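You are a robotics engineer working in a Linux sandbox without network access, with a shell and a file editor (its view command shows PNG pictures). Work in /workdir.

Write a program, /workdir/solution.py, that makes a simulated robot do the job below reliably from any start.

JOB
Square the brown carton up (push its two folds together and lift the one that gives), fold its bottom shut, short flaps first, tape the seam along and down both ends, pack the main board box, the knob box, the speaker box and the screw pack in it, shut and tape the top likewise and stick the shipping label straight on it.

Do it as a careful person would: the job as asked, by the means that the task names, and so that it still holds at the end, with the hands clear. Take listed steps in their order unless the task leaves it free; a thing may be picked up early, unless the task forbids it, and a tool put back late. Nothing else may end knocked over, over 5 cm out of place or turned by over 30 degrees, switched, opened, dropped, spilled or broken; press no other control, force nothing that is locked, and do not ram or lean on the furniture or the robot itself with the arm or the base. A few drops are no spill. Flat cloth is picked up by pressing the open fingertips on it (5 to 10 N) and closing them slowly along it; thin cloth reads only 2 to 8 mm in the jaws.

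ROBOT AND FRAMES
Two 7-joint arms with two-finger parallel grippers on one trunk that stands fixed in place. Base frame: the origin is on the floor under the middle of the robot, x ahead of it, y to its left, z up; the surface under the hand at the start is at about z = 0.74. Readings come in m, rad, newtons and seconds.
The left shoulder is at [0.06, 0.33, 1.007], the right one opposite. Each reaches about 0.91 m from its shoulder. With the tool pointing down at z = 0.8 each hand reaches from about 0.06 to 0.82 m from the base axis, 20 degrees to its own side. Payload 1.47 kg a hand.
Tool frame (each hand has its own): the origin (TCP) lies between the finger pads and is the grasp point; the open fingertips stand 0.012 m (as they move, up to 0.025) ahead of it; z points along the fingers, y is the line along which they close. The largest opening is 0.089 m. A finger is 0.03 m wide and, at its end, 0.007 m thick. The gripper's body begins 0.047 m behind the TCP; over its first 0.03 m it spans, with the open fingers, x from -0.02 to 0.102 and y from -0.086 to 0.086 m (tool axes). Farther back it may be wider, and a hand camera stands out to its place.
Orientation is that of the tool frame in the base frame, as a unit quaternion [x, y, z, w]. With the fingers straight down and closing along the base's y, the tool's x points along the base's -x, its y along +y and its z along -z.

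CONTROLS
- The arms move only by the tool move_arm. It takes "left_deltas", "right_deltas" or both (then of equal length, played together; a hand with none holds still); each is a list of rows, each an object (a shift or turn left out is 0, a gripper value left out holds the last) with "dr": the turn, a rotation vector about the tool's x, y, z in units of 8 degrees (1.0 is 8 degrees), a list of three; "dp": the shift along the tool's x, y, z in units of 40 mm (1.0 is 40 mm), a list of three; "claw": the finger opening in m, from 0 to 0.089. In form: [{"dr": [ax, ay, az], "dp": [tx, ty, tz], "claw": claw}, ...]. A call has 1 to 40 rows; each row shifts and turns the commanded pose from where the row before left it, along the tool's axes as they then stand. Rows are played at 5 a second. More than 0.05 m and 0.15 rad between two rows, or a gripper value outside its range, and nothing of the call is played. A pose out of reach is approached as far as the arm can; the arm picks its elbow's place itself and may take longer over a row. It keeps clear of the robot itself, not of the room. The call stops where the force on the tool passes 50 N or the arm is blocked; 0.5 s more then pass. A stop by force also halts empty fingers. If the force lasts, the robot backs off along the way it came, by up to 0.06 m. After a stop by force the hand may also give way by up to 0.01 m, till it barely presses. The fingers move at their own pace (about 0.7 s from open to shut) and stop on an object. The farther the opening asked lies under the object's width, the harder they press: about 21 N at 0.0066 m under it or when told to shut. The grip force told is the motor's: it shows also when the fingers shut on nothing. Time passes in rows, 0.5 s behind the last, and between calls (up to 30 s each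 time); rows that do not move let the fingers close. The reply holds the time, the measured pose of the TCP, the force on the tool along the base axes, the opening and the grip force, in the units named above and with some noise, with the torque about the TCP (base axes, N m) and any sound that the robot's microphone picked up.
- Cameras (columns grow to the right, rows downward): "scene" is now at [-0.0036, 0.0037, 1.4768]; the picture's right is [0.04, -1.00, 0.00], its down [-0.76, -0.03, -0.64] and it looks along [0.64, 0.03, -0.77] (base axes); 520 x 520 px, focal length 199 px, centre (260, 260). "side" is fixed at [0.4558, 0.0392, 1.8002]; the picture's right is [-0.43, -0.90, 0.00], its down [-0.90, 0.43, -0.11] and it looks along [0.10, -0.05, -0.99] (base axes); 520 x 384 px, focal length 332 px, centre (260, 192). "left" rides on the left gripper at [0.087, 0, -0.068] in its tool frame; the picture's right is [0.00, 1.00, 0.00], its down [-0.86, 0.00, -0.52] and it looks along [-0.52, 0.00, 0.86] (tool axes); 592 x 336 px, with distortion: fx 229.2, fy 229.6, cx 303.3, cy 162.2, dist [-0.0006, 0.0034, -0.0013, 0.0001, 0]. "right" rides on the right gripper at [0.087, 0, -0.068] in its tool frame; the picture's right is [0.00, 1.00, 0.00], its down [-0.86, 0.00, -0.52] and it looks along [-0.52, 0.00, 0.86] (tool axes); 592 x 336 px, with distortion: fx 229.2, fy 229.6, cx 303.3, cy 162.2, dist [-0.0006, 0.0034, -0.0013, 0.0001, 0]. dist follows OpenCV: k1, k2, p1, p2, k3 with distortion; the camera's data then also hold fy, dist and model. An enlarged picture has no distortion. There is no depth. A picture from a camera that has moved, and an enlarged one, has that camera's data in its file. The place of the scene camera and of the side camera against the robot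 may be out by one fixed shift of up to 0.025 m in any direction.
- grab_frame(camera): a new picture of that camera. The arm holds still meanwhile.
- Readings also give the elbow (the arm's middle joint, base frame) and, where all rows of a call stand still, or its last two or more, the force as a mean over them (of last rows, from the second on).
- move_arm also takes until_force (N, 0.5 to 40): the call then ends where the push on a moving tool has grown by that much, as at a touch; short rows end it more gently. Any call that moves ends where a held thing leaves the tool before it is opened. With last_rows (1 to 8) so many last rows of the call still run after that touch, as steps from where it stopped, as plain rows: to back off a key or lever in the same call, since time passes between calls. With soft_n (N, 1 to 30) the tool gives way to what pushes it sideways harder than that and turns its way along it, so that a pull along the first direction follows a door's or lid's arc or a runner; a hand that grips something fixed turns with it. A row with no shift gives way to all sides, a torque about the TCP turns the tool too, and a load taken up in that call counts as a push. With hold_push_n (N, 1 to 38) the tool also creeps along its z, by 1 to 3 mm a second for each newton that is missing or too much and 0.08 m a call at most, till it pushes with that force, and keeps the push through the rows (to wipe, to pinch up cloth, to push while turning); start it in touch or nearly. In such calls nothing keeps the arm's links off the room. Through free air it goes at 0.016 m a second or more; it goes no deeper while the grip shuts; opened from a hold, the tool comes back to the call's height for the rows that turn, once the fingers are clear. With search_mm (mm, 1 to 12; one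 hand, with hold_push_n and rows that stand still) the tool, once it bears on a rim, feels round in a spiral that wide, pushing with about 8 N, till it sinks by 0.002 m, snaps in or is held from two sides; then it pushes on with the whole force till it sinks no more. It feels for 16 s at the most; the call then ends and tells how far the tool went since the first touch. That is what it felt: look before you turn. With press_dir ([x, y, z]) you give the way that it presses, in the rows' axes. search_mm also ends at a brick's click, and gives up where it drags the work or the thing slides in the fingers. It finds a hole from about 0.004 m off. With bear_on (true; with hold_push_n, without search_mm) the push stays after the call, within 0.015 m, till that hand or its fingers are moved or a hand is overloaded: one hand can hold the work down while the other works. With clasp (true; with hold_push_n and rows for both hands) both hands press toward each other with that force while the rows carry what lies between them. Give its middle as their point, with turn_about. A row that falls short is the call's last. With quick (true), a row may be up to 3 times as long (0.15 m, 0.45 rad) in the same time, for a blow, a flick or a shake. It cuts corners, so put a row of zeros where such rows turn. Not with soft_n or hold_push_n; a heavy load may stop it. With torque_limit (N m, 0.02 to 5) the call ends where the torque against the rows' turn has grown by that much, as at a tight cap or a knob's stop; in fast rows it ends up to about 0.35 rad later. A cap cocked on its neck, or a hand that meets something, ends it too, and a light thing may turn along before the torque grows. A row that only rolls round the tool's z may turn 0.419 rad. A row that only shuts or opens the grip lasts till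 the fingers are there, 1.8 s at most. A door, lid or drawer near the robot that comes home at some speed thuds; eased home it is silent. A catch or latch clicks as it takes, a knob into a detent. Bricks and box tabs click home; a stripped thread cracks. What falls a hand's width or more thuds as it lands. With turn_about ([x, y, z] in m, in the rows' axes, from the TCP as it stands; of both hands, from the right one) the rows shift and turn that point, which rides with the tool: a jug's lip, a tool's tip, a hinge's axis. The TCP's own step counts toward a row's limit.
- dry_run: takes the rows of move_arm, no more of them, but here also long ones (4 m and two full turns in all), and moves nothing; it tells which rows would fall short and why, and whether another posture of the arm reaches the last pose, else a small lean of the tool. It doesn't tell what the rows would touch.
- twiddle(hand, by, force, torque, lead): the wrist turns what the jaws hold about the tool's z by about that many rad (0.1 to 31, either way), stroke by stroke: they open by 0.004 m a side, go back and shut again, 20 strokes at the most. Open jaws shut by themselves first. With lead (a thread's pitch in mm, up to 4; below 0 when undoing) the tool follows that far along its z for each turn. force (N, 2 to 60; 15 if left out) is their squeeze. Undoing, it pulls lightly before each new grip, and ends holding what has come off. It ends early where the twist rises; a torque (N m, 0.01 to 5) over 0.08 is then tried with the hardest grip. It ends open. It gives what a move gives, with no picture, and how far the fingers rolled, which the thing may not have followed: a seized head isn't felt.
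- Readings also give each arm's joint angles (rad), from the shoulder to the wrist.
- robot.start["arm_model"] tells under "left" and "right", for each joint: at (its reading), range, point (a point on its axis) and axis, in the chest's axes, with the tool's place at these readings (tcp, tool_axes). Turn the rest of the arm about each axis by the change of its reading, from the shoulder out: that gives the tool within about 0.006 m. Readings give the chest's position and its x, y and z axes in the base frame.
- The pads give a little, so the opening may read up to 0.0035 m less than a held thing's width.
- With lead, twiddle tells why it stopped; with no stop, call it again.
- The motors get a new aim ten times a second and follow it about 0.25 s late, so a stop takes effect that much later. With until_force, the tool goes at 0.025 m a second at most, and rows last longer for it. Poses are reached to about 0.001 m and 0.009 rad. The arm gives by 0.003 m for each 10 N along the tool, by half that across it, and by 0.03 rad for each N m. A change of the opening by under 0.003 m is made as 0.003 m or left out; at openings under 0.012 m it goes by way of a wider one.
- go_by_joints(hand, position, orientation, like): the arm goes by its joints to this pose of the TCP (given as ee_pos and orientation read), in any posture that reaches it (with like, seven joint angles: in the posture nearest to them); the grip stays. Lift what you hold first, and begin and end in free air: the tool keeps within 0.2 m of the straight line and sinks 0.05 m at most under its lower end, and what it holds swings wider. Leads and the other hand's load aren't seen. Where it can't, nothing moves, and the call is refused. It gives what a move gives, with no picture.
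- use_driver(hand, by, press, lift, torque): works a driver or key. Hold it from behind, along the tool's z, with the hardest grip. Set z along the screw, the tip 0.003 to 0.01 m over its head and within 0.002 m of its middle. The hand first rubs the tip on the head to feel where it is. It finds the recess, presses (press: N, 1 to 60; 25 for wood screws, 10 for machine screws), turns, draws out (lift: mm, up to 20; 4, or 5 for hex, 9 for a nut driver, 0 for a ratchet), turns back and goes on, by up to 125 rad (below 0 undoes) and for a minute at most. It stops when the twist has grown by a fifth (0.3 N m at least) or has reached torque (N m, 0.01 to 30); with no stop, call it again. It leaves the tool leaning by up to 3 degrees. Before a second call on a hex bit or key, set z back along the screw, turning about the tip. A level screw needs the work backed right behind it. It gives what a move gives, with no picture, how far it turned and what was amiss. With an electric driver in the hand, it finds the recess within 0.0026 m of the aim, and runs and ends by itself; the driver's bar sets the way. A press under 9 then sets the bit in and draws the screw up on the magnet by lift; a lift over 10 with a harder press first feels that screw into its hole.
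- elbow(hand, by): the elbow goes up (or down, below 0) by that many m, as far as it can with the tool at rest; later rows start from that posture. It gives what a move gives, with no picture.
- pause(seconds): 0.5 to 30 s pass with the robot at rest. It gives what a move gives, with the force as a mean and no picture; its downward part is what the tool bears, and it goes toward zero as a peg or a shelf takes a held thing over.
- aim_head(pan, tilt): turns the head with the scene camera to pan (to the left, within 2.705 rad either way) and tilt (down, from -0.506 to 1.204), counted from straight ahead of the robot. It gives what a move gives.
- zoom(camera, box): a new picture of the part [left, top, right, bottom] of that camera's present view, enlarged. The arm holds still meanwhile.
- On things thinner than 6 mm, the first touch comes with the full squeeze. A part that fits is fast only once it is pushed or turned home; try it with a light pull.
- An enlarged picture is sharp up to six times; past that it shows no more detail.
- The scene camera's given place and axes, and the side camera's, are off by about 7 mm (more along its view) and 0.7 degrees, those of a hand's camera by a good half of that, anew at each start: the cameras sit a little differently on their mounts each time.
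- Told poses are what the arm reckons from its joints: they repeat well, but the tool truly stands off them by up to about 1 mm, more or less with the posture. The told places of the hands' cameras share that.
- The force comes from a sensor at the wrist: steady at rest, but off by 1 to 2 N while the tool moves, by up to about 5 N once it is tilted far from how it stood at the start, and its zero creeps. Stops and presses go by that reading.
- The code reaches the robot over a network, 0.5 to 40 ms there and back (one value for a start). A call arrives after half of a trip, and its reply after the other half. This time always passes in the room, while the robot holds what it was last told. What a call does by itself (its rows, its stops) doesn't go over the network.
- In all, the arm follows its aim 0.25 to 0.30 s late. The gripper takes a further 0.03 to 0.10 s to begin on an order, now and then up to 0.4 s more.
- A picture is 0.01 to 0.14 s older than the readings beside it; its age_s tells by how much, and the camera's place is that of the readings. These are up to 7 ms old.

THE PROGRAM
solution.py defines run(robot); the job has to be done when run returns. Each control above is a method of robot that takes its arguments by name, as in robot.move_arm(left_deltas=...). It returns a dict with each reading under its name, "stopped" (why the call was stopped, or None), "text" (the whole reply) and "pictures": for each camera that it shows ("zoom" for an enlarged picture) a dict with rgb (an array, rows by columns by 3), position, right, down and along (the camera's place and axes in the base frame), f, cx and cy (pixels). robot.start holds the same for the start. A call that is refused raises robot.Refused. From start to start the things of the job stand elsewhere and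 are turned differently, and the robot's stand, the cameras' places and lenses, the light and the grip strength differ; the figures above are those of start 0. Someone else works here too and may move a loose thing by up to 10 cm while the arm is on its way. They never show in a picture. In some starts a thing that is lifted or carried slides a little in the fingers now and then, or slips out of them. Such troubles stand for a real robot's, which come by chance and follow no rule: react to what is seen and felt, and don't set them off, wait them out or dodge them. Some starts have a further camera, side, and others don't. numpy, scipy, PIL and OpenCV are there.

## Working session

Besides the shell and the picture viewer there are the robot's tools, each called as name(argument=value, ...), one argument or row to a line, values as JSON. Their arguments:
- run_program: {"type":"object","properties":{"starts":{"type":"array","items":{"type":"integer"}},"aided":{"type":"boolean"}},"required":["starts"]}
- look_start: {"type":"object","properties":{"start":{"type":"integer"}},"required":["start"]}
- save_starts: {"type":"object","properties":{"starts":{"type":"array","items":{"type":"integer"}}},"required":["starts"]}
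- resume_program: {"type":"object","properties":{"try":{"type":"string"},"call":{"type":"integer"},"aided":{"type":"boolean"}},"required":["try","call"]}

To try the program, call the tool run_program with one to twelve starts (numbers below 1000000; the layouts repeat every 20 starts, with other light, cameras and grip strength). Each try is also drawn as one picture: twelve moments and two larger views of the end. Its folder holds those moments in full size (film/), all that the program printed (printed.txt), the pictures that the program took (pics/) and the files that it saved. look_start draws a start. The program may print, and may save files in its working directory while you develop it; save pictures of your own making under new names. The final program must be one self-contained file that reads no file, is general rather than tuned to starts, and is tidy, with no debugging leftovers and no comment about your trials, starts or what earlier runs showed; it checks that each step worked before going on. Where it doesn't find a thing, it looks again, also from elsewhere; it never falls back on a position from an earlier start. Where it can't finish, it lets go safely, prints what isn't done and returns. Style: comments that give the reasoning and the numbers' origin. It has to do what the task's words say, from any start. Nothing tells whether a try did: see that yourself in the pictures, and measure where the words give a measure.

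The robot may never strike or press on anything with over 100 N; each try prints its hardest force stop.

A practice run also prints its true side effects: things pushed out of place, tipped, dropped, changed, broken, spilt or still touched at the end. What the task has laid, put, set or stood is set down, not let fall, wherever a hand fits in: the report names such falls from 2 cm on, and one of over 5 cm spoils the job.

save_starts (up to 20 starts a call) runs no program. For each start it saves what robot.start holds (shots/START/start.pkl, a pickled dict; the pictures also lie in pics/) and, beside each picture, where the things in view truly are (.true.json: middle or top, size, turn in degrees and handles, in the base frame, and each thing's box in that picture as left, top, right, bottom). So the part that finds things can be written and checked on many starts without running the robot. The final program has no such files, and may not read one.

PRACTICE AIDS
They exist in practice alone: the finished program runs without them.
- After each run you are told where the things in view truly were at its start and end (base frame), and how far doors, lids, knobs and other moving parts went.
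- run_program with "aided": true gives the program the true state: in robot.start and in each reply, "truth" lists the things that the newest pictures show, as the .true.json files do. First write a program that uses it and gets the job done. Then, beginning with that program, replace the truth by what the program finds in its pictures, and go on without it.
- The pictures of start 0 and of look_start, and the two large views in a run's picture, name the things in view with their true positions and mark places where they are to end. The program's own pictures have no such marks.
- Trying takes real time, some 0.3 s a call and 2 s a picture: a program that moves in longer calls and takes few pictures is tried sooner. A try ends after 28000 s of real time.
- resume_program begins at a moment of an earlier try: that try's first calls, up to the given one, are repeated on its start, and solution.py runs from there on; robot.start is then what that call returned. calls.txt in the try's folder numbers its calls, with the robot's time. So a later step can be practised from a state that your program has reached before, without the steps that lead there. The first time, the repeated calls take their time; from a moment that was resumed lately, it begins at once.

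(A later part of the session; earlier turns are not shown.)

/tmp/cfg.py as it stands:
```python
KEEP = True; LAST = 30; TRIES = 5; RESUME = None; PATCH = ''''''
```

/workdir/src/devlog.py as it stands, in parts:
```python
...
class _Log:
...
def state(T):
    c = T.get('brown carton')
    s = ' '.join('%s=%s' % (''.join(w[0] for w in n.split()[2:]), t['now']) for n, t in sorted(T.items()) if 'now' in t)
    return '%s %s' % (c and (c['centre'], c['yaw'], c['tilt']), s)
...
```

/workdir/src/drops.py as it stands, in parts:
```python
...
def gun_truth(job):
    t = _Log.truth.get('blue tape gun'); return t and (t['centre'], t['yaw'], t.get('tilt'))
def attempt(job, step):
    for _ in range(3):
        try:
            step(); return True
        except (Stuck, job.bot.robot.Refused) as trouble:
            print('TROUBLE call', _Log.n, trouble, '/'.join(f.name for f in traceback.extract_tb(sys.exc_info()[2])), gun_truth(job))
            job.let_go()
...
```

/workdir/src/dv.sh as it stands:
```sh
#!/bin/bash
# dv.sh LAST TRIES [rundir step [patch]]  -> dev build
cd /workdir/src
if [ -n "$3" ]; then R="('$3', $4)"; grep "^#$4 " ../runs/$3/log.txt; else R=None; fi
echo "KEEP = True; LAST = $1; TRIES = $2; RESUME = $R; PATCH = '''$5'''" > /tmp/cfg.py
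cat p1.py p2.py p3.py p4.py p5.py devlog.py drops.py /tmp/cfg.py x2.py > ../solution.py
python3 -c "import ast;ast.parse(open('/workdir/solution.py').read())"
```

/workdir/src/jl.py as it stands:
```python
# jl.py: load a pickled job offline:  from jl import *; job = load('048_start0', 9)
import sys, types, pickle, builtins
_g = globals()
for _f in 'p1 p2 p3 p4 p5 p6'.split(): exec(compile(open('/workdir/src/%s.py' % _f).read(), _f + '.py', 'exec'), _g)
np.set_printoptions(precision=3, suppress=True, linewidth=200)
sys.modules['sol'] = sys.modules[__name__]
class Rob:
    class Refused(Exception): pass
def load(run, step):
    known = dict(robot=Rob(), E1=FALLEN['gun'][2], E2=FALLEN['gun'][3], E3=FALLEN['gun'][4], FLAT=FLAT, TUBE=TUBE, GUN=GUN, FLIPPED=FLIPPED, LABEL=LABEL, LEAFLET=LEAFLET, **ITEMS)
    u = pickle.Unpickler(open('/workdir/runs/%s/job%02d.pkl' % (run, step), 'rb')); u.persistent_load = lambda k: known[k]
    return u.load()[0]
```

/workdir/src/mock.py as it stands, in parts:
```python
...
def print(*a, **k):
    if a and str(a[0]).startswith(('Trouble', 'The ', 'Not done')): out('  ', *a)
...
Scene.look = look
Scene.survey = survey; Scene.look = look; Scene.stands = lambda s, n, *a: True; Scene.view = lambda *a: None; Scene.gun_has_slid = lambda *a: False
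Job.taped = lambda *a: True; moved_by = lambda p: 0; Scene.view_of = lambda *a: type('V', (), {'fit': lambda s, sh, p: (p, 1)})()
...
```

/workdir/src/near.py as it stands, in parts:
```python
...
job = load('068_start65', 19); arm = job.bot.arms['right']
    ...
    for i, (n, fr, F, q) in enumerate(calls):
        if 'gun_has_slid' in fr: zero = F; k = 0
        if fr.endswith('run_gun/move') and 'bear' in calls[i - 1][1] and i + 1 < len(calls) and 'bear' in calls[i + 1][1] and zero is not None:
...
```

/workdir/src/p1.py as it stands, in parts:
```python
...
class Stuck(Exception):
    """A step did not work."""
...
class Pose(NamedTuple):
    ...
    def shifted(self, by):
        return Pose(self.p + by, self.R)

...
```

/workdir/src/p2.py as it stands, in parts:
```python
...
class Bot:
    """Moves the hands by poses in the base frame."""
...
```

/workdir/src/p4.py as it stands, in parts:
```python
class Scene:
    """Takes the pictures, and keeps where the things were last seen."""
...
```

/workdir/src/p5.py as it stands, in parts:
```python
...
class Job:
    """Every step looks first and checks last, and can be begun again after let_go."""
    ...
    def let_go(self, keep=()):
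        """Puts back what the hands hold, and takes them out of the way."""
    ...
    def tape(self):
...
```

```bash
cd /workdir/src; sed -i 's/Scene.gun_has_slid = lambda \*a: False/Scene.follow_gun = lambda *a: None/' mock.py; sed -i "s/'gun_has_slid' in fr: zero = F; k = 0/'gun_has_slid' in fr or 'follow_gun' in fr and 'bear' not in calls[i - 1][1] and 'bear' not in calls[i - 2][1]: zero = F; k = 0/" near.py; cat >> drops.py <<'EOF'
def retape(job):
    bot, scene = job.bot, job.scene
    move, follow, take, n = Bot.move, Scene.follow_gun, Job.take, {'bear': 0, 'look': 0}
    def failing(self, *a, **k):
        if 'right' in k and 'right' in self.held and isinstance(k['right'], Pose) and k.get('step') == 0.005 and k['right'].p[0] < 0.57:
            raise Stuck('forced abort')
        return move(self, *a, **k)
    Bot.move = failing
    try: job.tape()
    except Stuck as e:
        print('TROUBLE call', _Log.n, e); Bot.move = move; job.let_go()
    print('AFTER ABORT', _Log.n, state(_Log.truth), gun_truth(job))
    def deep(self, hand, name, grasp, *a):
        take(self, hand, name, grasp.shifted(-0.009 * X), *a); bot.held[hand] = bot.held[hand]._replace(grasp=grasp)
    def late(self, most):
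        n['look'] += 1
        if n['look'] > 1: follow(self, most)
    Job.take, Scene.follow_gun = deep, late
    attempt(job, job.tape)
    Job.take, Scene.follow_gun = take, follow
EOF
cat x2.py; ./dv.sh 9 3 068_start62 9 'retape(job)'; ./dv.sh 9 3 068_start62 8 'retape(job)'
```

```text
# ---- dev tail: state is pickled before every step; RESUME = (run dir, step number)
import types, sys, io
_m = types.ModuleType('sol'); _m.__dict__.update(globals()); sys.modules['sol'] = _m
for _c in (Pose, Spot, Solid, Shape, Rim, Arm, Bot, View, Scene, Job, Edges, Hold): _c.__module__ = 'sol'
def _known(robot): return dict(E1=FALLEN['gun'][2], E2=FALLEN['gun'][3], E3=FALLEN['gun'][4], robot=robot, FLAT=FLAT, TUBE=TUBE, GUN=GUN, FLIPPED=FLIPPED, LABEL=LABEL, LEAFLET=LEAFLET, **ITEMS)
def save_job(job, f):
    known = {id(v): k for k, v in _known(job.bot.robot).items()}
    for v in job.scene.whole.values(): v.colours = None
    job.bot.last = {k: v for k, v in job.bot.last.items() if k != 'pictures'}
    p = pickle.Pickler(open(f, 'wb')); p.persistent_id = lambda o: known.get(id(o)); p.dump((job, _Log.n, _Log.truth))
def load_job(robot, f):
    u = pickle.Unpickler(open(f, 'rb')); u.persistent_load = lambda k: _known(robot)[k]
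    old, _Log.n, _Log.truth = u.load(); [old.__dict__.setdefault(k, v) for k, v in dict(labelled=False, rolled=set(), bumps=Counter(), swivel=0).items()]
    return old
def run(robot):
    _Log.keep = KEEP; first = 0
    if RESUME:
        first = RESUME[1] if RESUME[1] < 50 else 99; job = load_job(robot, '/workdir/runs/%s/job%02d.pkl' % RESUME)
        try: exec(PATCH, dict(globals(), job=job, robot=robot))
        except Exception: print(traceback.format_exc())
    else:
        job = Job(robot)
    steps = job.steps(); done = 98
    try:
        for done, (what, step) in list(enumerate(steps))[first:LAST]:
            save_job(job, 'job%02d.pkl' % done)
            print('#%d %s: call %d t=%.0f cpu=%.0f' % (done, what, _Log.n, job.bot.last['clock'], time.process_time()))
            for _ in range(TRIES):
                try:
                    step(); break
                except Exception as trouble:
                    if not isinstance(trouble, (Stuck, robot.Refused)): print(traceback.format_exc())
                    fr = [f for f in traceback.extract_tb(sys.exc_info()[2])]
                    print('TROUBLE call', _Log.n, trouble, '/'.join(f.name for f in fr))
                    if TRIES > 1: job.let_go(keep=('label',))
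            else:
                print('GAVE UP'); break
        else:
            save_job(job, 'job%02d.pkl' % (done + 1))
    except Exception:
        print(traceback.format_exc())
    print('END call %d t=%.0f cpu=%.0f' % (_Log.n, job.bot.last['clock'], time.process_time()), state(_Log.truth))
#8 tape the bottom: call 164 t=315 cpu=43
```

```bash
cd /workdir/src; ./dv.sh 8 3 068_start62 8 'retape(job)'
```

```text
#8 tape the bottom: call 164 t=315 cpu=43
```

resume_program(
  try="068_start62",
  call=164,
  aided=true,
)

```text
start 62: the program ran to its end; ended at 579 s after 151 calls; force stops 0; side effects: sk gun is still touched; picture: runs/069_start62/film.png
truly, at the start (base frame, m): main board box middle [0.473, 0.063, 0.753], turned 20.0 degrees; brown carton inside top [0.433, -0.161, 0.833], turned -81.0 degrees; knob box middle [0.55, 0.209, 0.754], turned -59.0 degrees; speaker box middle [0.704, 0.267, 0.755], turned -123.0 degrees; screw pack middle [0.609, 0.072, 0.756], turned 85.0 degrees; shipping label middle [0.685, 0.14, 0.815], turned -90.0 degrees; brown carton left bottom flap middle [0.382, -0.143, 0.749], turned to 0.0 degrees (shut 90.0, open 0.0); brown carton front bottom flap middle [0.382, -0.169, 0.742], turned to 0.0 degrees (shut 90.0, open 0.0); brown carton back bottom flap middle [0.409, -0.346, 0.752], turned to 0.0 degrees (shut 90.0, open 0.0); brown carton left wall middle [0.471, -0.13, 0.749], turned to 2.0 degrees (shut 90.0, open 0.0); brown carton back wall middle [0.502, -0.332, 0.752], turned to 178.0 degrees (shut 90.0, open 0.0); brown carton left top flap middle [0.56, -0.116, 0.749], turned to 0.0 degrees (shut 90.0, open 0.0); brown carton front top flap middle [0.568, -0.141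, 0.742], turned to 0.0 degrees (shut 90.0, open 0.0); brown carton back top flap middle [0.594, -0.319, 0.752], turned to 0.0 degrees (shut 90.0, open 0.0); pad board middle [0.64, 0.845, 0.747], turned -90.0 degrees; end bar middle [0.67, 0.917, 0.763], turned -90.0 degrees
truly, at the end (base frame, m): brown carton middle [0.508, -0.26, 0.879], turned 4.0 degrees; main board box middle [0.441, 0.203, 0.753], turned -179.0 degrees; brown carton inside top [0.501, -0.169, 0.921], turned 4.0 degrees; knob box middle [0.55, 0.209, 0.754], turned -59.0 degrees; speaker box middle [0.704, 0.267, 0.755], turned -123.0 degrees; screw pack middle [0.609, 0.072, 0.756], turned 85.0 degrees; shipping label middle [0.685, 0.14, 0.815], turned -90.0 degrees; blue tape gun middle [0.535, -0.434, 0.903], turned 4.0 degrees; brown carton front top flap middle [0.507, -0.259, 0.785], turned to 2.2 degrees (shut 90.0, open 0.0); brown carton front bottom flap middle [0.504, -0.215, 0.927], turned to 90.2 degrees (shut 90.0, open 0.0); brown carton left bottom flap middle [0.431, -0.174, 0.923], turned to 90.0 degrees (shut 90.0, open 0.0); brown carton left wall middle [0.386, -0.177, 0.879], turned to 89.1 degrees (shut 90.0, open 0.0); brown carton right bottom flap middle [0.573, -0.163, 0.923], turned to 90.0 degrees (shut 90.0, open 0.0); brown carton left top flap middle [0.386, -0.177, 0.789], turned to -0.0 degrees (shut 90.0, open 0.0); brown carton right wall middle [0.619, -0.16, 0.879], turned to 89.1 degrees (shut 90.0, open 0.0); brown carton back bottom flap middle [0.5, -0.123, 0.927], turned to 90.2 degrees (shut 90.0, open 0.0)
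truly, parts that move: brown carton left bottom flap turns from 90 (shut) to 0 (open) degrees: 0 at the start, 0 to 111 on the way, 90 at the end; brown carton front bottom flap turns from 90 (shut) to 0 (open) degrees: 0 at the start, -0.2 to 90.3 on the way, 90.2 at the end; brown carton back bottom flap turns from 90 (shut) to 0 (open) degrees: 0 at the start, -0.1 to 90.3 on the way, 90.2 at the end; brown carton left wall turns from 90 (shut) to 0 (open) degrees: 2 at the start, 2 to 135 on the way, 89.1 at the end; brown carton back wall turns from 90 (shut) to 0 (open) degrees: 178 at the start, 45 to 178 on the way, 90.9 at the end; brown carton left top flap turns from 90 (shut) to 0 (open) degrees: 0 at the start, 0 to 0 on the way, -0 at the end; brown carton front top flap turns from 90 (shut) to 0 (open) degrees: 0 at the start, 0 to 4.2 on the way, 2.2 at the end; brown carton back top flap turns from 90 (shut) to 0 (open) degrees: 0 at the start, -3.2 to 1.4 on the way, -0.6 at the end
```

```bash
cd /workdir/src; grep -v "REFUSED\|held " ../runs/069_start62/log.txt | cut -c1-170; grep "held " ../runs/069_start62/log.txt | awk 'NR%8==0' | cut -c1-80
```

```text
  look 166 gun scene [ 0.588 -0.58  16.251] 0.97 err -0.0 0.5 0.3 
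  look 167 carton scene [  0.501  -0.168 184.07 ] 0.91 err -0.2 -0.2 0.1 ([0.508, -0.26, 0.879], 4.0, 90) bbf=52.9 btf=1.4 bw=90.9 fbf=52.1 lbf=88.2 ltf=-0.0 lw=89.1 rbf=
   joints 168 left [ 0.4  0.6  1.   1.2 -0.7  1.5 -1.8] t=326
seam -0.0057241444926404705
  look 173 carton scene [  0.501  -0.169 183.845] 0.73 err -1.2 1.0 -0.2 ([0.508, -0.261, 0.879], 4.0, 90) bbf=90.3 btf=0.3 bw=90.8 fbf=90.3 ftf=1.7 lbf=90.0 ltf=-0.0 lw=
  look 178 gun right [ 0.587 -0.581 15.975] 0.78 err -0.8 -0.3 -0.0 
in hand -0.0005 -0.0011 1.0 -0.0005
   roll [-0.133 -0.062  9.   ] -0.3
   roll [-0.1302 -0.062   9.    ] 0.2
   roll [-0.1275 -0.062   9.    ] 2.2
   roll [-0.1253 -0.062   9.    ] 3.3
   roll [-0.1239 -0.062   9.    ] 3.8
   roll [-0.123  -0.0475  9.    ] 4.2
   roll [-0.1224 -0.033   9.    ] 4.3
   roll [-0.1218 -0.0185  9.    ] 4.2
   roll [-0.1211 -0.004   9.    ] 4.2
in hand 0.0068 -0.0021 1.0 0.0063
   roll [-0.111  0.011  9.   ] 4.6
   roll [-0.111   0.0103  9.    ] 8.5
   roll [-0.075   0.0107  4.5   ] 8.2
   roll [-0.04    0.0111  0.    ] 7.7
   !! call 210 move_arm ['heard: snap']
TROUBLE call 211 forced abort
   joints 215 left [-2.5  0.7  2.4  2.1 -0.5  1.7  0. ] t=407
   joints 233 right [-0.1 -0.5 -0.3  2.1 -0.1  1.5 -0.6] t=414
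AFTER ABORT 242 None bbf=90.2 fbf=90.1 ftf=1.2 lbf=89.9 ltf=-0.0 lw=89.1 ([0.584, -0.564, 0.769], 16.0, 0)
  look 243 carton scene [  0.5    -0.166 183.938] 0.94 err -0.5 0.2 -0.1 ([0.507, -0.258, 0.879], 4.0, 90) bbf=90.2 fbf=90.1 ftf=1.2 lbf=89.9 ltf=-0.0 lw=89.1
  look 244 gun scene [ 0.589 -0.58  16.709] 0.88 err 0.4 0.7 0.7 
  look 248 gun right [ 0.589 -0.581 16.475] 0.48 err -0.1 -0.5 0.5 
  look 250 carton scene [  0.5    -0.166 183.927] 0.94 err -0.3 0.1 -0.1 ([0.507, -0.258, 0.879], 4.0, 90) bbf=90.2 fbf=90.1 ftf=1.2 lbf=89.9 ltf=-0.0 lw=89.1
   joints 251 left [ 0.3  0.7  1.2  1.2 -0.9  1.6 -1.7] t=460
seam -0.003924144492640447
  look 256 carton scene [  0.499  -0.167 183.878] 0.74 err -0.6 1.2 -0.1 ([0.507, -0.26, 0.879], 4.0, 90) bbf=90.2 btf=-0.3 bw=90.9 fbf=90.1 ftf=2.4 lbf=89.9 ltf=-0.0 lw=
  look 261 gun right [ 0.588 -0.58  16.473] 0.79 err -0.6 -0.0 0.5 
   roll [-0.133 -0.062  9.   ] -0.1
   roll [-0.1302 -0.062   9.    ] -0.2
   roll [-0.1275 -0.062   9.    ] 1.2
   roll [-0.1247 -0.062   9.    ] 2.8
   roll [-0.123 -0.062  9.   ] 3.6
   roll [-0.1219 -0.0475  9.    ] 3.8
   roll [-0.121 -0.033  9.   ] 3.6
   roll [-0.1199 -0.0185  9.    ] 4.6
   roll [-0.1195 -0.004   9.    ] 4.2
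in hand 0.008 -0.0001 1.0 0.008
   roll [-0.111  0.011  9.   ] 4.9
   roll [-0.111   0.0103  9.    ] 8.4
   roll [-0.075   0.0108  4.5   ] 7.6
   roll [-0.04   0.011  0.   ] 8.8
   roll [ 0.      0.0105 13.    ] 3.8
   roll [ 0.      0.0095 13.    ] 3.6
   roll [ 0.      0.0084 13.    ] 8.3
   roll [ 0.04    0.0078 26.    ] 6.3
   roll [ 0.08    0.0066 39.    ] 5.4
   roll [ 0.108   0.0048 48.    ] 6.1
in hand 0.0007 0.0001 1.0 0.0088
   roll [ 0.13 -0.01 54.  ] 0.2
   roll [ 0.1283 -0.01   54.    ] 1.2
   roll [ 0.1267 -0.01   54.    ] 2.8
   roll [ 0.1256 -0.01   54.    ] 3.8
   roll [ 0.1251 -0.0235 57.    ] 4.2
   roll [ 0.1247 -0.037  57.    ] 5.0
   roll [ 0.1247 -0.0505 57.    ] 3.9
   roll [ 0.1242 -0.064  57.    ] 4.1
   !! call 309 move_arm ['heard: snap']
  look 313 carton scene [  0.5    -0.167 184.067] 0.93 err -1.0 1.6 0.1 ([0.508, -0.26, 0.879], 4.0, 90) bbf=90.2 bw=90.9 fbf=90.2 ftf=2.2 lbf=90.0 ltf=-0.0 lw=89.1 rw=89
taped [0.57 0.59 0.58 0.61 0.58 0.59 0.58 0.55 0.59 0.59 0.59 0.57]
taped [0.64 0.6  0.65]
END call 315 t=579 cpu=28 ([0.508, -0.26, 0.879], 4.0, 90) bbf=90.2 fbf=90.2 ftf=2.2 lbf=90.0 ltf=-0.0 lw=89.1 rbf=90.0 rw=89.1
    held 189 gun [ 6.7 17.6 27.3] tilt 92 90 yaw 12
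    held 197 gun [ 7.1 17.5 27.7] tilt 92 90 yaw 10
   !! call 204 move_arm ['stopped in row 1 (left hand): the held thing left the 
    held 212 gun [ 0.3 17.5 27.4] tilt 92 90 yaw 12
    held 236 gun [ 1.1 18.1 26.4] tilt 3 0 yaw -0
    held 271 gun [ 8.4 17.3 29.2] tilt 90 90 yaw 0
    held 279 gun [ 8.7 17.3 29.4] tilt 90 90 yaw 0
    held 286 gun [ 1.  17.2 28.9] tilt 90 90 yaw -10
    held 294 gun [ 1.5 17.1 29.3] tilt 90 90 yaw -0
    held 302 gun [ 0.1 16.5 29.8] tilt 90 90 yaw -0
    held 310 gun [ 0.8 17.  29.6] tilt 90 90 yaw -0
```

View /workdir/runs/069_start62/film.png

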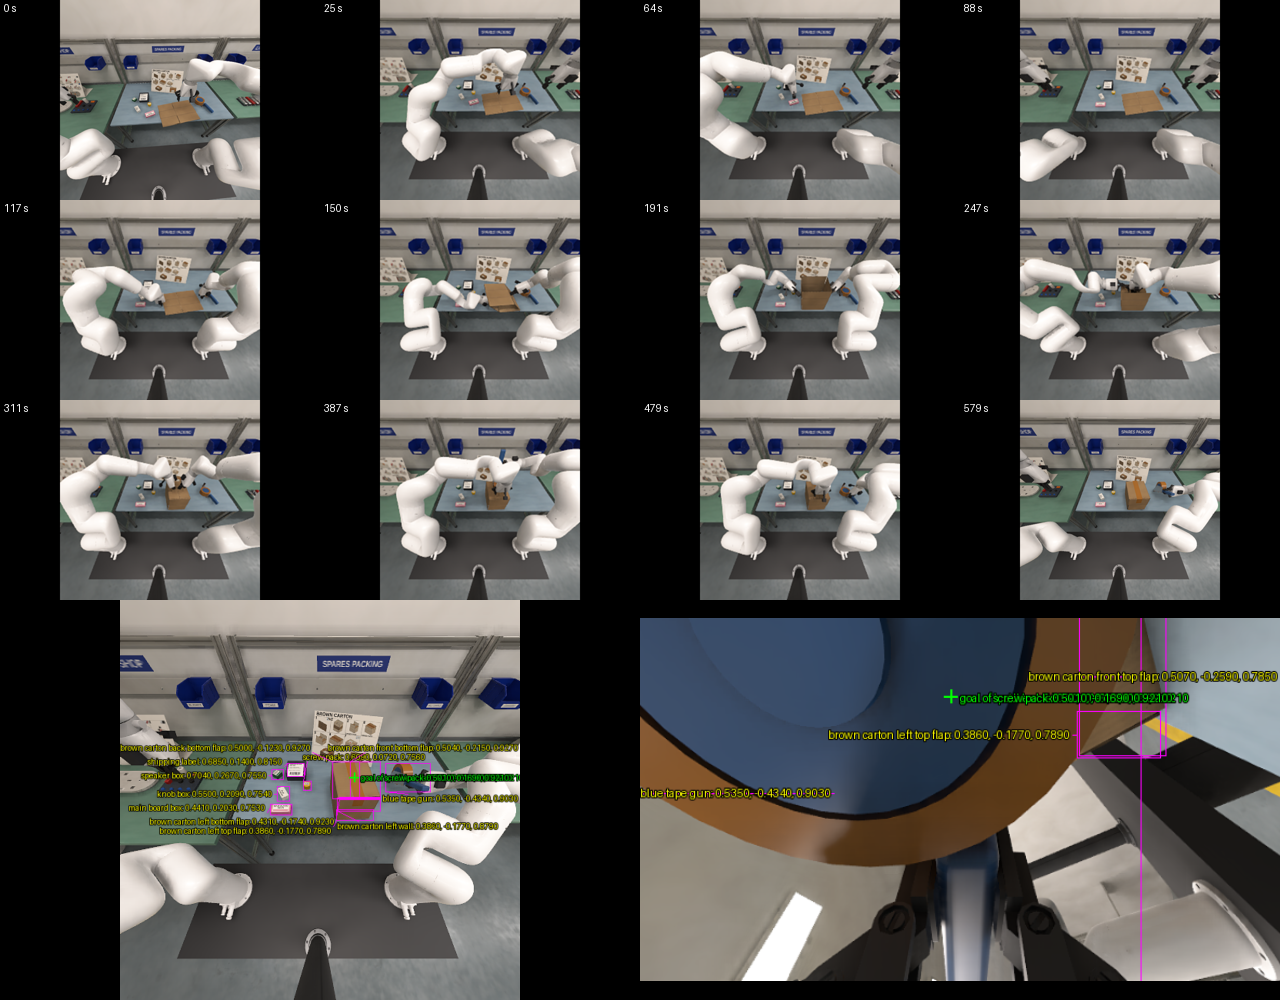

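```bash
cd /workdir/src; ./dv.sh 30 5; (OMP_NUM_THREADS=1 nohup nice python3 mock.py $(seq 0 19) > /tmp/mock_all.txt 2>&1 &)
```

```text
(no output)
```

run_program(
  starts=[93,95,82,85,90,92,83,89,91,96,99,81],
  aided=true,
)

```text
start 93: the program ran to its end; ended at 1156 s after 556 calls; force stops 0; side effects: none; picture: runs/070_start93/film.png
truly, at the start (base frame, m): brown carton middle [0.36, -0.083, 0.742], turned -93.0 degrees; main board box middle [0.417, 0.318, 0.753], turned -161.0 degrees; brown carton inside top [0.318, -0.081, 0.833], turned -93.0 degrees; knob box middle [0.304, 0.31, 0.754], turned 28.0 degrees; speaker box middle [0.422, 0.106, 0.755], turned 46.0 degrees; screw pack middle [0.331, 0.083, 0.756], turned 6.0 degrees; shipping label middle [0.505, 0.139, 0.815], turned -88.0 degrees; label feeder middle [0.531, 0.141, 0.777], turned -88.0 degrees; brown carton left top flap middle [0.451, -0.062, 0.749], turned to 0.0 degrees (shut 90.0, open 0.0); brown carton front top flap middle [0.454, -0.087, 0.742], turned to 0.0 degrees (shut 90.0, open 0.0); brown carton left wall middle [0.361, -0.058, 0.749], turned to 2.0 degrees (shut 90.0, open 0.0); brown carton back top flap middle [0.445, -0.267, 0.752], turned to 0.0 degrees (shut 90.0, open 0.0); brown carton back wall middle [0.351, -0.262, 0.752], turned to 178.0 degrees (shut 90.0, open 0.0); brown carton left bottom flap middle [0.271, -0.053, 0.749], turned to 0.0 degrees (shut 90.0, open 0.0); brown carton front bottom flap middle [0.266, -0.078, 0.742], turned to 0.0 degrees (shut 90.0, open 0.0); foam bin middle [0.863, 0.27, 1.103], turned -90.0 degrees
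truly, at the end (base frame, m): brown carton middle [0.502, -0.293, 0.79], turned -179.0 degrees; main board box middle [0.557, -0.262, 0.76], turned 93.0 degrees; knob box middle [0.451, -0.27, 0.761], turned 89.0 degrees; speaker box middle [0.538, -0.188, 0.762], turned -88.0 degrees; screw pack middle [0.466, -0.19, 0.764], turned -44.0 degrees; shipping label middle [0.497, -0.167, 0.84], turned -89.0 degrees; blue tape gun middle [0.472, -0.525, 0.769], turned 20.0 degrees; brown carton front top flap middle [0.501, -0.247, 0.838], turned to 90.1 degrees (shut 90.0, open 0.0); brown carton right top flap middle [0.428, -0.202, 0.834], turned to 89.9 degrees (shut 90.0, open 0.0); brown carton right wall middle [0.382, -0.203, 0.79], turned to 89.2 degrees (shut 90.0, open 0.0); brown carton left top flap middle [0.57, -0.2, 0.834], turned to 89.9 degrees (shut 90.0, open 0.0); brown carton back top flap middle [0.497, -0.155, 0.838], turned to 90.1 degrees (shut 90.0, open 0.0); brown carton front bottom flap middle [0.501, -0.247, 0.742], turned to 90.0 degrees (shut 90.0, open 0.0)
truly, parts that move: brown carton left top flap turns from 90 (shut) to 0 (open) degrees: 0 at the start, 0 to 112.5 on the way, 89.9 at the end; brown carton front top flap turns from 90 (shut) to 0 (open) degrees: 0 at the start, -0.4 to 90.3 on the way, 90.1 at the end; brown carton left wall turns from 90 (shut) to 0 (open) degrees: 2 at the start, 2 to 135 on the way, 89.2 at the end; brown carton back top flap turns from 90 (shut) to 0 (open) degrees: 0 at the start, -2.3 to 90.3 on the way, 90.1 at the end; brown carton back wall turns from 90 (shut) to 0 (open) degrees: 178 at the start, 45 to 178 on the way, 90.8 at the end; brown carton left bottom flap turns from 90 (shut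) to 0 (open) degrees: 0 at the start, 0 to 111.2 on the way, 89.7 at the end; brown carton front bottom flap turns from 90 (shut) to 0 (open) degrees: 0 at the start, 0 to 90.3 on the way, 90 at the end; brown carton back bottom flap turns from 90 (shut) to 0 (open) degrees: 0 at the start, -0.1 to 90.3 on the way, 90 at the end

start 95: the program ran to its end; ended at 1212 s after 617 calls; force stops 0; side effects: none; picture: runs/070_start95/film.png
truly, at the start (base frame, m): brown carton middle [0.336, -0.066, 0.742], turned -90.0 degrees; main board box middle [0.3, 0.107, 0.753], turned -89.0 degrees; brown carton inside top [0.294, -0.067, 0.833], turned -90.0 degrees; knob box middle [0.306, 0.235, 0.754], turned -64.0 degrees; speaker box middle [0.509, 0.259, 0.755], turned 135.0 degrees; screw pack middle [0.441, 0.155, 0.756], turned -120.0 degrees; shipping label middle [0.594, 0.109, 0.815], turned -65.0 degrees; brown carton left wall middle [0.336, -0.041, 0.749], turned to 2.0 degrees (shut 90.0, open 0.0); brown carton left top flap middle [0.426, -0.041, 0.749], turned to 0.0 degrees (shut 90.0, open 0.0); brown carton front top flap middle [0.43, -0.066, 0.742], turned to 0.0 degrees (shut 90.0, open 0.0); brown carton back wall middle [0.336, -0.246, 0.752], turned to 178.0 degrees (shut 90.0, open 0.0); brown carton back top flap middle [0.43, -0.246, 0.752], turned to 0.0 degrees (shut 90.0, open 0.0); brown carton left bottom flap middle [0.246, -0.041, 0.749], turned to 0.0 degrees (shut 90.0, open 0.0); brown carton front bottom flap middle [0.242, -0.067, 0.742], turned to 0.0 degrees (shut 90.0, open 0.0); brown carton back bottom flap middle [0.242, -0.246, 0.752], turned to 0.0 degrees (shut 90.0, open 0.0); label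 feeder middle [0.618, 0.12, 0.777], turned -65.0 degrees
truly, at the end (base frame, m): brown carton middle [0.5, -0.296, 0.79], turned -179.0 degrees; main board box middle [0.552, -0.266, 0.76], turned 93.0 degrees; brown carton inside top [0.5, -0.205, 0.748], turned -179.0 degrees; knob box middle [0.453, -0.272, 0.761], turned -90.0 degrees; speaker box middle [0.535, -0.192, 0.762], turned 1.0 degrees; screw pack middle [0.462, -0.191, 0.764], turned 151.0 degrees; shipping label middle [0.496, -0.169, 0.84], turned -89.0 degrees; blue tape gun middle [0.465, -0.525, 0.769], turned 5.0 degrees; brown carton front top flap middle [0.5, -0.251, 0.838], turned to 90.1 degrees (shut 90.0, open 0.0); brown carton right top flap middle [0.427, -0.205, 0.834], turned to 89.9 degrees (shut 90.0, open 0.0); brown carton right wall middle [0.381, -0.206, 0.79], turned to 88.8 degrees (shut 90.0, open 0.0); brown carton left top flap middle [0.569, -0.205, 0.834], turned to 89.9 degrees (shut 90.0, open 0.0); brown carton back top flap middle [0.496, -0.158, 0.838], turned to 90.1 degrees (shut 90.0, open 0.0); brown carton front bottom flap middle [0.5, -0.251, 0.742], turned to 90.0 degrees (shut 90.0, open 0.0)
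truly, parts that move: brown carton left wall turns from 90 (shut) to 0 (open) degrees: 2 at the start, 2 to 135 on the way, 88.8 at the end; brown carton left top flap turns from 90 (shut) to 0 (open) degrees: 0 at the start, 0 to 111.6 on the way, 89.9 at the end; brown carton front top flap turns from 90 (shut) to 0 (open) degrees: 0 at the start, -0.2 to 90.3 on the way, 90.1 at the end; brown carton back wall turns from 90 (shut) to 0 (open) degrees: 178 at the start, 45 to 178 on the way, 91.2 at the end; brown carton back top flap turns from 90 (shut) to 0 (open) degrees: 0 at the start, -2.7 to 90.3 on the way, 90.1 at the end; brown carton left bottom flap turns from 90 (shut) to 0 (open) degrees: 0 at the start, 0 to 110.9 on the way, 89.7 at the end; brown carton front bottom flap turns from 90 (shut) to 0 (open) degrees: 0 at the start, -0.1 to 90.3 on the way, 90 at the end; brown carton back bottom flap turns from 90 (shut) to 0 (open) degrees: 0 at the start, 0 to 90.3 on the way, 90 at the end

start 82: the program ran to its end; ended at 1134 s after 553 calls; force stops 0; side effects: none; picture: runs/070_start82/film.png
truly, at the start (base frame, m): brown carton middle [0.475, -0.155, 0.742], turned -81.0 degrees; main board box middle [0.473, 0.063, 0.753], turned 20.0 degrees; brown carton inside top [0.433, -0.161, 0.833], turned -81.0 degrees; knob box middle [0.55, 0.209, 0.754], turned -59.0 degrees; speaker box middle [0.704, 0.267, 0.755], turned -123.0 degrees; screw pack middle [0.609, 0.072, 0.756], turned 85.0 degrees; shipping label middle [0.685, 0.14, 0.815], turned -90.0 degrees; brown carton left bottom flap middle [0.382, -0.143, 0.749], turned to 0.0 degrees (shut 90.0, open 0.0); brown carton front bottom flap middle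 [0.382, -0.169, 0.742], turned to 0.0 degrees (shut 90.0, open 0.0); brown carton left wall middle [0.471, -0.13, 0.749], turned to 2.0 degrees (shut 90.0, open 0.0); brown carton back bottom flap middle [0.409, -0.346, 0.752], turned to 0.0 degrees (shut 90.0, open 0.0); brown carton back wall middle [0.502, -0.332, 0.752], turned to 178.0 degrees (shut 90.0, open 0.0); brown carton left top flap middle [0.56, -0.116, 0.749], turned to 0.0 degrees (shut 90.0, open 0.0); brown carton front top flap middle [0.568, -0.141, 0.742], turned to 0.0 degrees (shut 90.0, open 0.0); label feeder middle [0.711, 0.14, 0.777], turned -90.0 degrees; brown carton back top flap middle [0.594, -0.319, 0.752], turned to 0.0 degrees (shut 90.0, open 0.0)
truly, at the end (base frame, m): brown carton middle [0.505, -0.258, 0.79], turned -176.0 degrees; main board box middle [0.562, -0.221, 0.76], turned -80.0 degrees; brown carton inside top [0.499, -0.167, 0.748], turned -176.0 degrees; knob box middle [0.45, -0.238, 0.761], turned -88.0 degrees; speaker box middle [0.538, -0.153, 0.762], turned 4.0 degrees; screw pack middle [0.465, -0.159, 0.764], turned -120.0 degrees; shipping label middle [0.491, -0.133, 0.84], turned -86.0 degrees; brown carton front top flap middle [0.502, -0.213, 0.838], turned to 90.1 degrees (shut 90.0, open 0.0); brown carton right top flap middle [0.427, -0.171, 0.834], turned to 89.9 degrees (shut 90.0, open 0.0); blue tape gun middle [0.583, -0.564, 0.769], turned 16.0 degrees; brown carton right wall middle [0.381, -0.174, 0.79], turned to 89.4 degrees (shut 90.0, open 0.0)
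truly, parts that move: brown carton left bottom flap turns from 90 (shut) to 0 (open) degrees: 0 at the start, 0 to 110.3 on the way, 89.7 at the end; brown carton front bottom flap turns from 90 (shut) to 0 (open) degrees: 0 at the start, 0 to 90.3 on the way, 90 at the end; brown carton left wall turns from 90 (shut) to 0 (open) degrees: 2 at the start, 2 to 135 on the way, 89.4 at the end; brown carton back bottom flap turns from 90 (shut) to 0 (open) degrees: 0 at the start, 0 to 90.3 on the way, 90 at the end; brown carton back wall turns from 90 (shut) to 0 (open) degrees: 178 at the start, 45 to 178 on the way, 90.6 at the end; brown carton left top flap turns from 90 (shut) to 0 (open) degrees: 0 at the start, 0 to 111.8 on the way, 89.9 at the end; brown carton front top flap turns from 90 (shut) to 0 (open) degrees: 0 at the start, -0.4 to 90.3 on the way, 90.1 at the end; brown carton back top flap turns from 90 (shut) to 0 (open) degrees: 0 at the start, -1.7 to 90.3 on the way, 90.1 at the end

start 85: the program ran to its end; ended at 1090 s after 557 calls; force stops 0; side effects: none; picture: runs/070_start85/film.png
truly, at the start (base frame, m): brown carton middle [0.514, -0.086, 0.742], turned -88.0 degrees; main board box middle [0.456, 0.123, 0.753], turned -83.0 degrees; brown carton inside top [0.472, -0.088, 0.833], turned -88.0 degrees; knob box middle [0.385, 0.24, 0.754], turned -177.0 degrees; speaker box middle [0.591, 0.246, 0.755], turned -108.0 degrees; screw pack middle [0.45, 0.292, 0.756], turned 6.0 degrees; shipping label middle [0.615, 0.126, 0.815], turned -86.0 degrees; brown carton left bottom flap middle [0.423, -0.064, 0.749], turned to 0.0 degrees (shut 90.0, open 0.0); brown carton front bottom flap middle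 [0.42, -0.089, 0.742], turned to 0.0 degrees (shut 90.0, open 0.0); brown carton left wall middle [0.513, -0.061, 0.749], turned to 2.0 degrees (shut 90.0, open 0.0); brown carton back bottom flap middle [0.425, -0.269, 0.752], turned to 0.0 degrees (shut 90.0, open 0.0); brown carton back wall middle [0.519, -0.266, 0.752], turned to 178.0 degrees (shut 90.0, open 0.0); brown carton left top flap middle [0.603, -0.059, 0.749], turned to 0.0 degrees (shut 90.0, open 0.0); brown carton front top flap middle [0.607, -0.084, 0.742], turned to 0.0 degrees (shut 90.0, open 0.0); brown carton back top flap middle [0.613, -0.263, 0.752], turned to 0.0 degrees (shut 90.0, open 0.0); label feeder middle [0.641, 0.128, 0.777], turned -86.0 degrees
truly, at the end (base frame, m): brown carton middle [0.501, -0.294, 0.79], turned -179.0 degrees; main board box middle [0.549, -0.264, 0.76], turned 92.0 degrees; brown carton inside top [0.499, -0.203, 0.748], turned -179.0 degrees; knob box middle [0.45, -0.272, 0.761], turned -90.0 degrees; speaker box middle [0.533, -0.192, 0.762], turned 1.0 degrees; screw pack middle [0.466, -0.194, 0.764], turned -49.0 degrees; shipping label middle [0.495, -0.168, 0.841], turned -89.0 degrees; brown carton front top flap middle [0.5, -0.249, 0.838], turned to 90.1 degrees (shut 90.0, open 0.0); blue tape gun middle [0.518, -0.489, 0.769], turned 6.0 degrees; brown carton right top flap middle [0.426, -0.204, 0.834], turned to 89.9 degrees (shut 90.0, open 0.0); brown carton right wall middle [0.381, -0.205, 0.79], turned to 89.1 degrees (shut 90.0, open 0.0); brown carton left top flap middle [0.569, -0.202, 0.834], turned to 89.9 degrees (shut 90.0, open 0.0); brown carton back top flap middle [0.495, -0.157, 0.838], turned to 90.1 degrees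 (shut 90.0, open 0.0); brown carton front bottom flap middle [0.5, -0.249, 0.742], turned to 90.0 degrees (shut 90.0, open 0.0)
truly, parts that move: brown carton left bottom flap turns from 90 (shut) to 0 (open) degrees: 0 at the start, 0 to 111 on the way, 89.7 at the end; brown carton front bottom flap turns from 90 (shut) to 0 (open) degrees: 0 at the start, -0.1 to 90.3 on the way, 90 at the end; brown carton left wall turns from 90 (shut) to 0 (open) degrees: 2 at the start, 2 to 135 on the way, 89.1 at the end; brown carton back bottom flap turns from 90 (shut) to 0 (open) degrees: 0 at the start, 0 to 90.3 on the way, 90 at the end; brown carton back wall turns from 90 (shut) to 0 (open) degrees: 178 at the start, 45 to 178 on the way, 90.9 at the end; brown carton left top flap turns from 90 (shut) to 0 (open) degrees: 0 at the start, 0 to 111.4 on the way, 89.9 at the end; brown carton front top flap turns from 90 (shut) to 0 (open) degrees: 0 at the start, -0.3 to 90.3 on the way, 90.1 at the end; brown carton back top flap turns from 90 (shut) to 0 (open) degrees: 0 at the start, -2.5 to 90.3 on the way, 90.1 at the end

start 90: the program ran to its end; ended at 1134 s after 553 calls; force stops 0; side effects: none; picture: runs/070_start90/film.png
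truly, at the start (base frame, m): brown carton middle [0.445, -0.116, 0.742], turned -88.0 degrees; main board box middle [0.423, 0.09, 0.753], turned 17.0 degrees; brown carton inside top [0.403, -0.117, 0.833], turned -88.0 degrees; knob box middle [0.45, 0.229, 0.754], turned 26.0 degrees; speaker box middle [0.584, 0.296, 0.755], turned 97.0 degrees; screw pack middle [0.566, 0.136, 0.756], turned -119.0 degrees; shipping label middle [0.676, 0.129, 0.815], turned -84.0 degrees; brown carton back wall middle [0.452, -0.295, 0.752], turned to 178.0 degrees (shut 90.0, open 0.0); brown carton left wall middle [0.444, -0.091, 0.749], turned to 2.0 degrees (shut 90.0, open 0.0); brown carton back bottom flap middle [0.358, -0.299, 0.752], turned to 0.0 degrees (shut 90.0, open 0.0); brown carton left bottom flap middle [0.354, -0.094, 0.749], turned to 0.0 degrees (shut 90.0, open 0.0); brown carton front bottom flap middle [0.351, -0.119, 0.742], turned to 0.0 degrees (shut 90.0, open 0.0); brown carton back top flap middle [0.546, -0.292, 0.752], turned to 0.0 degrees (shut 90.0, open 0.0); brown carton left top flap middle [0.534, -0.087, 0.749], turned to 0.0 degrees (shut 90.0, open 0.0); brown carton front top flap middle [0.539, -0.112, 0.742], turned to 0.0 degrees (shut 90.0, open 0.0); label feeder middle [0.702, 0.131, 0.777], turned -84.0 degrees
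truly, at the end (base frame, m): brown carton middle [0.505, -0.26, 0.79], turned -176.0 degrees; main board box middle [0.558, -0.225, 0.76], turned -83.0 degrees; brown carton inside top [0.498, -0.168, 0.748], turned -176.0 degrees; knob box middle [0.45, -0.239, 0.761], turned 91.0 degrees; speaker box middle [0.534, -0.155, 0.762], turned -86.0 degrees; screw pack middle [0.459, -0.158, 0.764], turned -135.0 degrees; shipping label middle [0.492, -0.132, 0.84], turned -86.0 degrees; brown carton front top flap middle [0.502, -0.214, 0.838], turned to 90.1 degrees (shut 90.0, open 0.0); brown carton right top flap middle [0.426, -0.173, 0.834], turned to 89.9 degrees (shut 90.0, open 0.0); blue tape gun middle [0.58, -0.573, 0.769], turned -13.0 degrees; brown carton right wall middle [0.38, -0.177, 0.79], turned to 89.1 degrees (shut 90.0, open 0.0)
truly, parts that move: brown carton back wall turns from 90 (shut) to 0 (open) degrees: 178 at the start, 45 to 178 on the way, 90.9 at the end; brown carton left wall turns from 90 (shut) to 0 (open) degrees: 2 at the start, 2 to 135 on the way, 89.1 at the end; brown carton back bottom flap turns from 90 (shut) to 0 (open) degrees: 0 at the start, -0.1 to 90.3 on the way, 90 at the end; brown carton left bottom flap turns from 90 (shut) to 0 (open) degrees: 0 at the start, 0 to 111.6 on the way, 89.7 at the end; brown carton front bottom flap turns from 90 (shut) to 0 (open) degrees: 0 at the start, -0.2 to 90.3 on the way, 90 at the end; brown carton back top flap turns from 90 (shut) to 0 (open) degrees: 0 at the start, -2.3 to 90.3 on the way, 90.1 at the end; brown carton left top flap turns from 90 (shut) to 0 (open) degrees: 0 at the start, 0 to 112.4 on the way, 89.9 at the end; brown carton front top flap turns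 from 90 (shut) to 0 (open) degrees: 0 at the start, -0.2 to 90.3 on the way, 90.1 at the end

start 92: the program ran to its end; ended at 1299 s after 653 calls; force stops 0; side effects: none; picture: runs/070_start92/film.png
truly, at the start (base frame, m): brown carton middle [0.456, -0.193, 0.742], turned -77.0 degrees; main board box middle [0.404, 0.038, 0.753], turned -105.0 degrees; brown carton inside top [0.415, -0.202, 0.833], turned -77.0 degrees; knob box middle [0.621, 0.226, 0.754], turned 86.0 degrees; speaker box middle [0.513, 0.136, 0.755], turned -59.0 degrees; screw pack middle [0.419, 0.142, 0.756], turned -115.0 degrees; shipping label middle [0.618, 0.055, 0.815], turned -93.0 degrees; label feeder middle [0.644, 0.054, 0.777], turned -93.0 degrees; brown carton left bottom flap middle [0.363, -0.188, 0.749], turned to 0.0 degrees (shut 90.0, open 0.0); brown carton front bottom flap middle [0.364, -0.214, 0.742], turned to 0.0 degrees (shut 90.0, open 0.0); brown carton left wall middle [0.45, -0.169, 0.749], turned to 2.0 degrees (shut 90.0, open 0.0); brown carton back bottom flap middle [0.404, -0.389, 0.752], turned to 0.0 degrees (shut 90.0, open 0.0); brown carton back wall middle [0.495, -0.369, 0.752], turned to 178.0 degrees (shut 90.0, open 0.0); brown carton left top flap middle [0.538, -0.149, 0.749], turned to 0.0 degrees (shut 90.0, open 0.0); brown carton front top flap middle [0.547, -0.172, 0.742], turned to 0.0 degrees (shut 90.0, open 0.0); brown carton back top flap middle [0.587, -0.348, 0.752], turned to 0.0 degrees (shut 90.0, open 0.0)
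truly, at the end (base frame, m): brown carton middle [0.502, -0.297, 0.79], turned -180.0 degrees; main board box middle [0.555, -0.265, 0.76], turned 94.0 degrees; brown carton inside top [0.501, -0.205, 0.748], turned -180.0 degrees; knob box middle [0.45, -0.271, 0.761], turned 88.0 degrees; speaker box middle [0.535, -0.19, 0.762], turned 0.0 degrees; screw pack middle [0.464, -0.191, 0.764], turned -79.0 degrees; shipping label middle [0.494, -0.17, 0.84], turned -90.0 degrees; brown carton front top flap middle [0.502, -0.251, 0.838], turned to 90.1 degrees (shut 90.0, open 0.0); brown carton right top flap middle [0.428, -0.204, 0.834], turned to 89.9 degrees (shut 90.0, open 0.0); brown carton right wall middle [0.382, -0.206, 0.79], turned to 88.8 degrees (shut 90.0, open 0.0); blue tape gun middle [0.6, -0.559, 0.769], turned 3.0 degrees; brown carton left top flap middle [0.571, -0.205, 0.834], turned to 89.9 degrees (shut 90.0, open 0.0); brown carton back top flap middle [0.497, -0.159, 0.838], turned to 90.1 degrees (shut 90.0, open 0.0); brown carton front bottom flap middle [0.502, -0.251, 0.742], turned to 90.0 degrees (shut 90.0, open 0.0)
truly, parts that move: brown carton left bottom flap turns from 90 (shut) to 0 (open) degrees: 0 at the start, 0 to 111 on the way, 89.7 at the end; brown carton front bottom flap turns from 90 (shut) to 0 (open) degrees: 0 at the start, -0.2 to 90.3 on the way, 90 at the end; brown carton left wall turns from 90 (shut) to 0 (open) degrees: 2 at the start, 2 to 135 on the way, 88.8 at the end; brown carton back bottom flap turns from 90 (shut) to 0 (open) degrees: 0 at the start, -0.1 to 90.3 on the way, 90 at the end; brown carton back wall turns from 90 (shut) to 0 (open) degrees: 178 at the start, 45 to 178 on the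 way, 91.2 at the end; brown carton left top flap turns from 90 (shut) to 0 (open) degrees: 0 at the start, 0 to 111.8 on the way, 89.9 at the end; brown carton front top flap turns from 90 (shut) to 0 (open) degrees: 0 at the start, -0.4 to 90.3 on the way, 90.1 at the end; brown carton back top flap turns from 90 (shut) to 0 (open) degrees: 0 at the start, -2 to 90.3 on the way, 90.1 at the end

start 83: the program ran to its end; ended at 1149 s after 587 calls; force stops 0; side effects: none; picture: runs/070_start83/film.png
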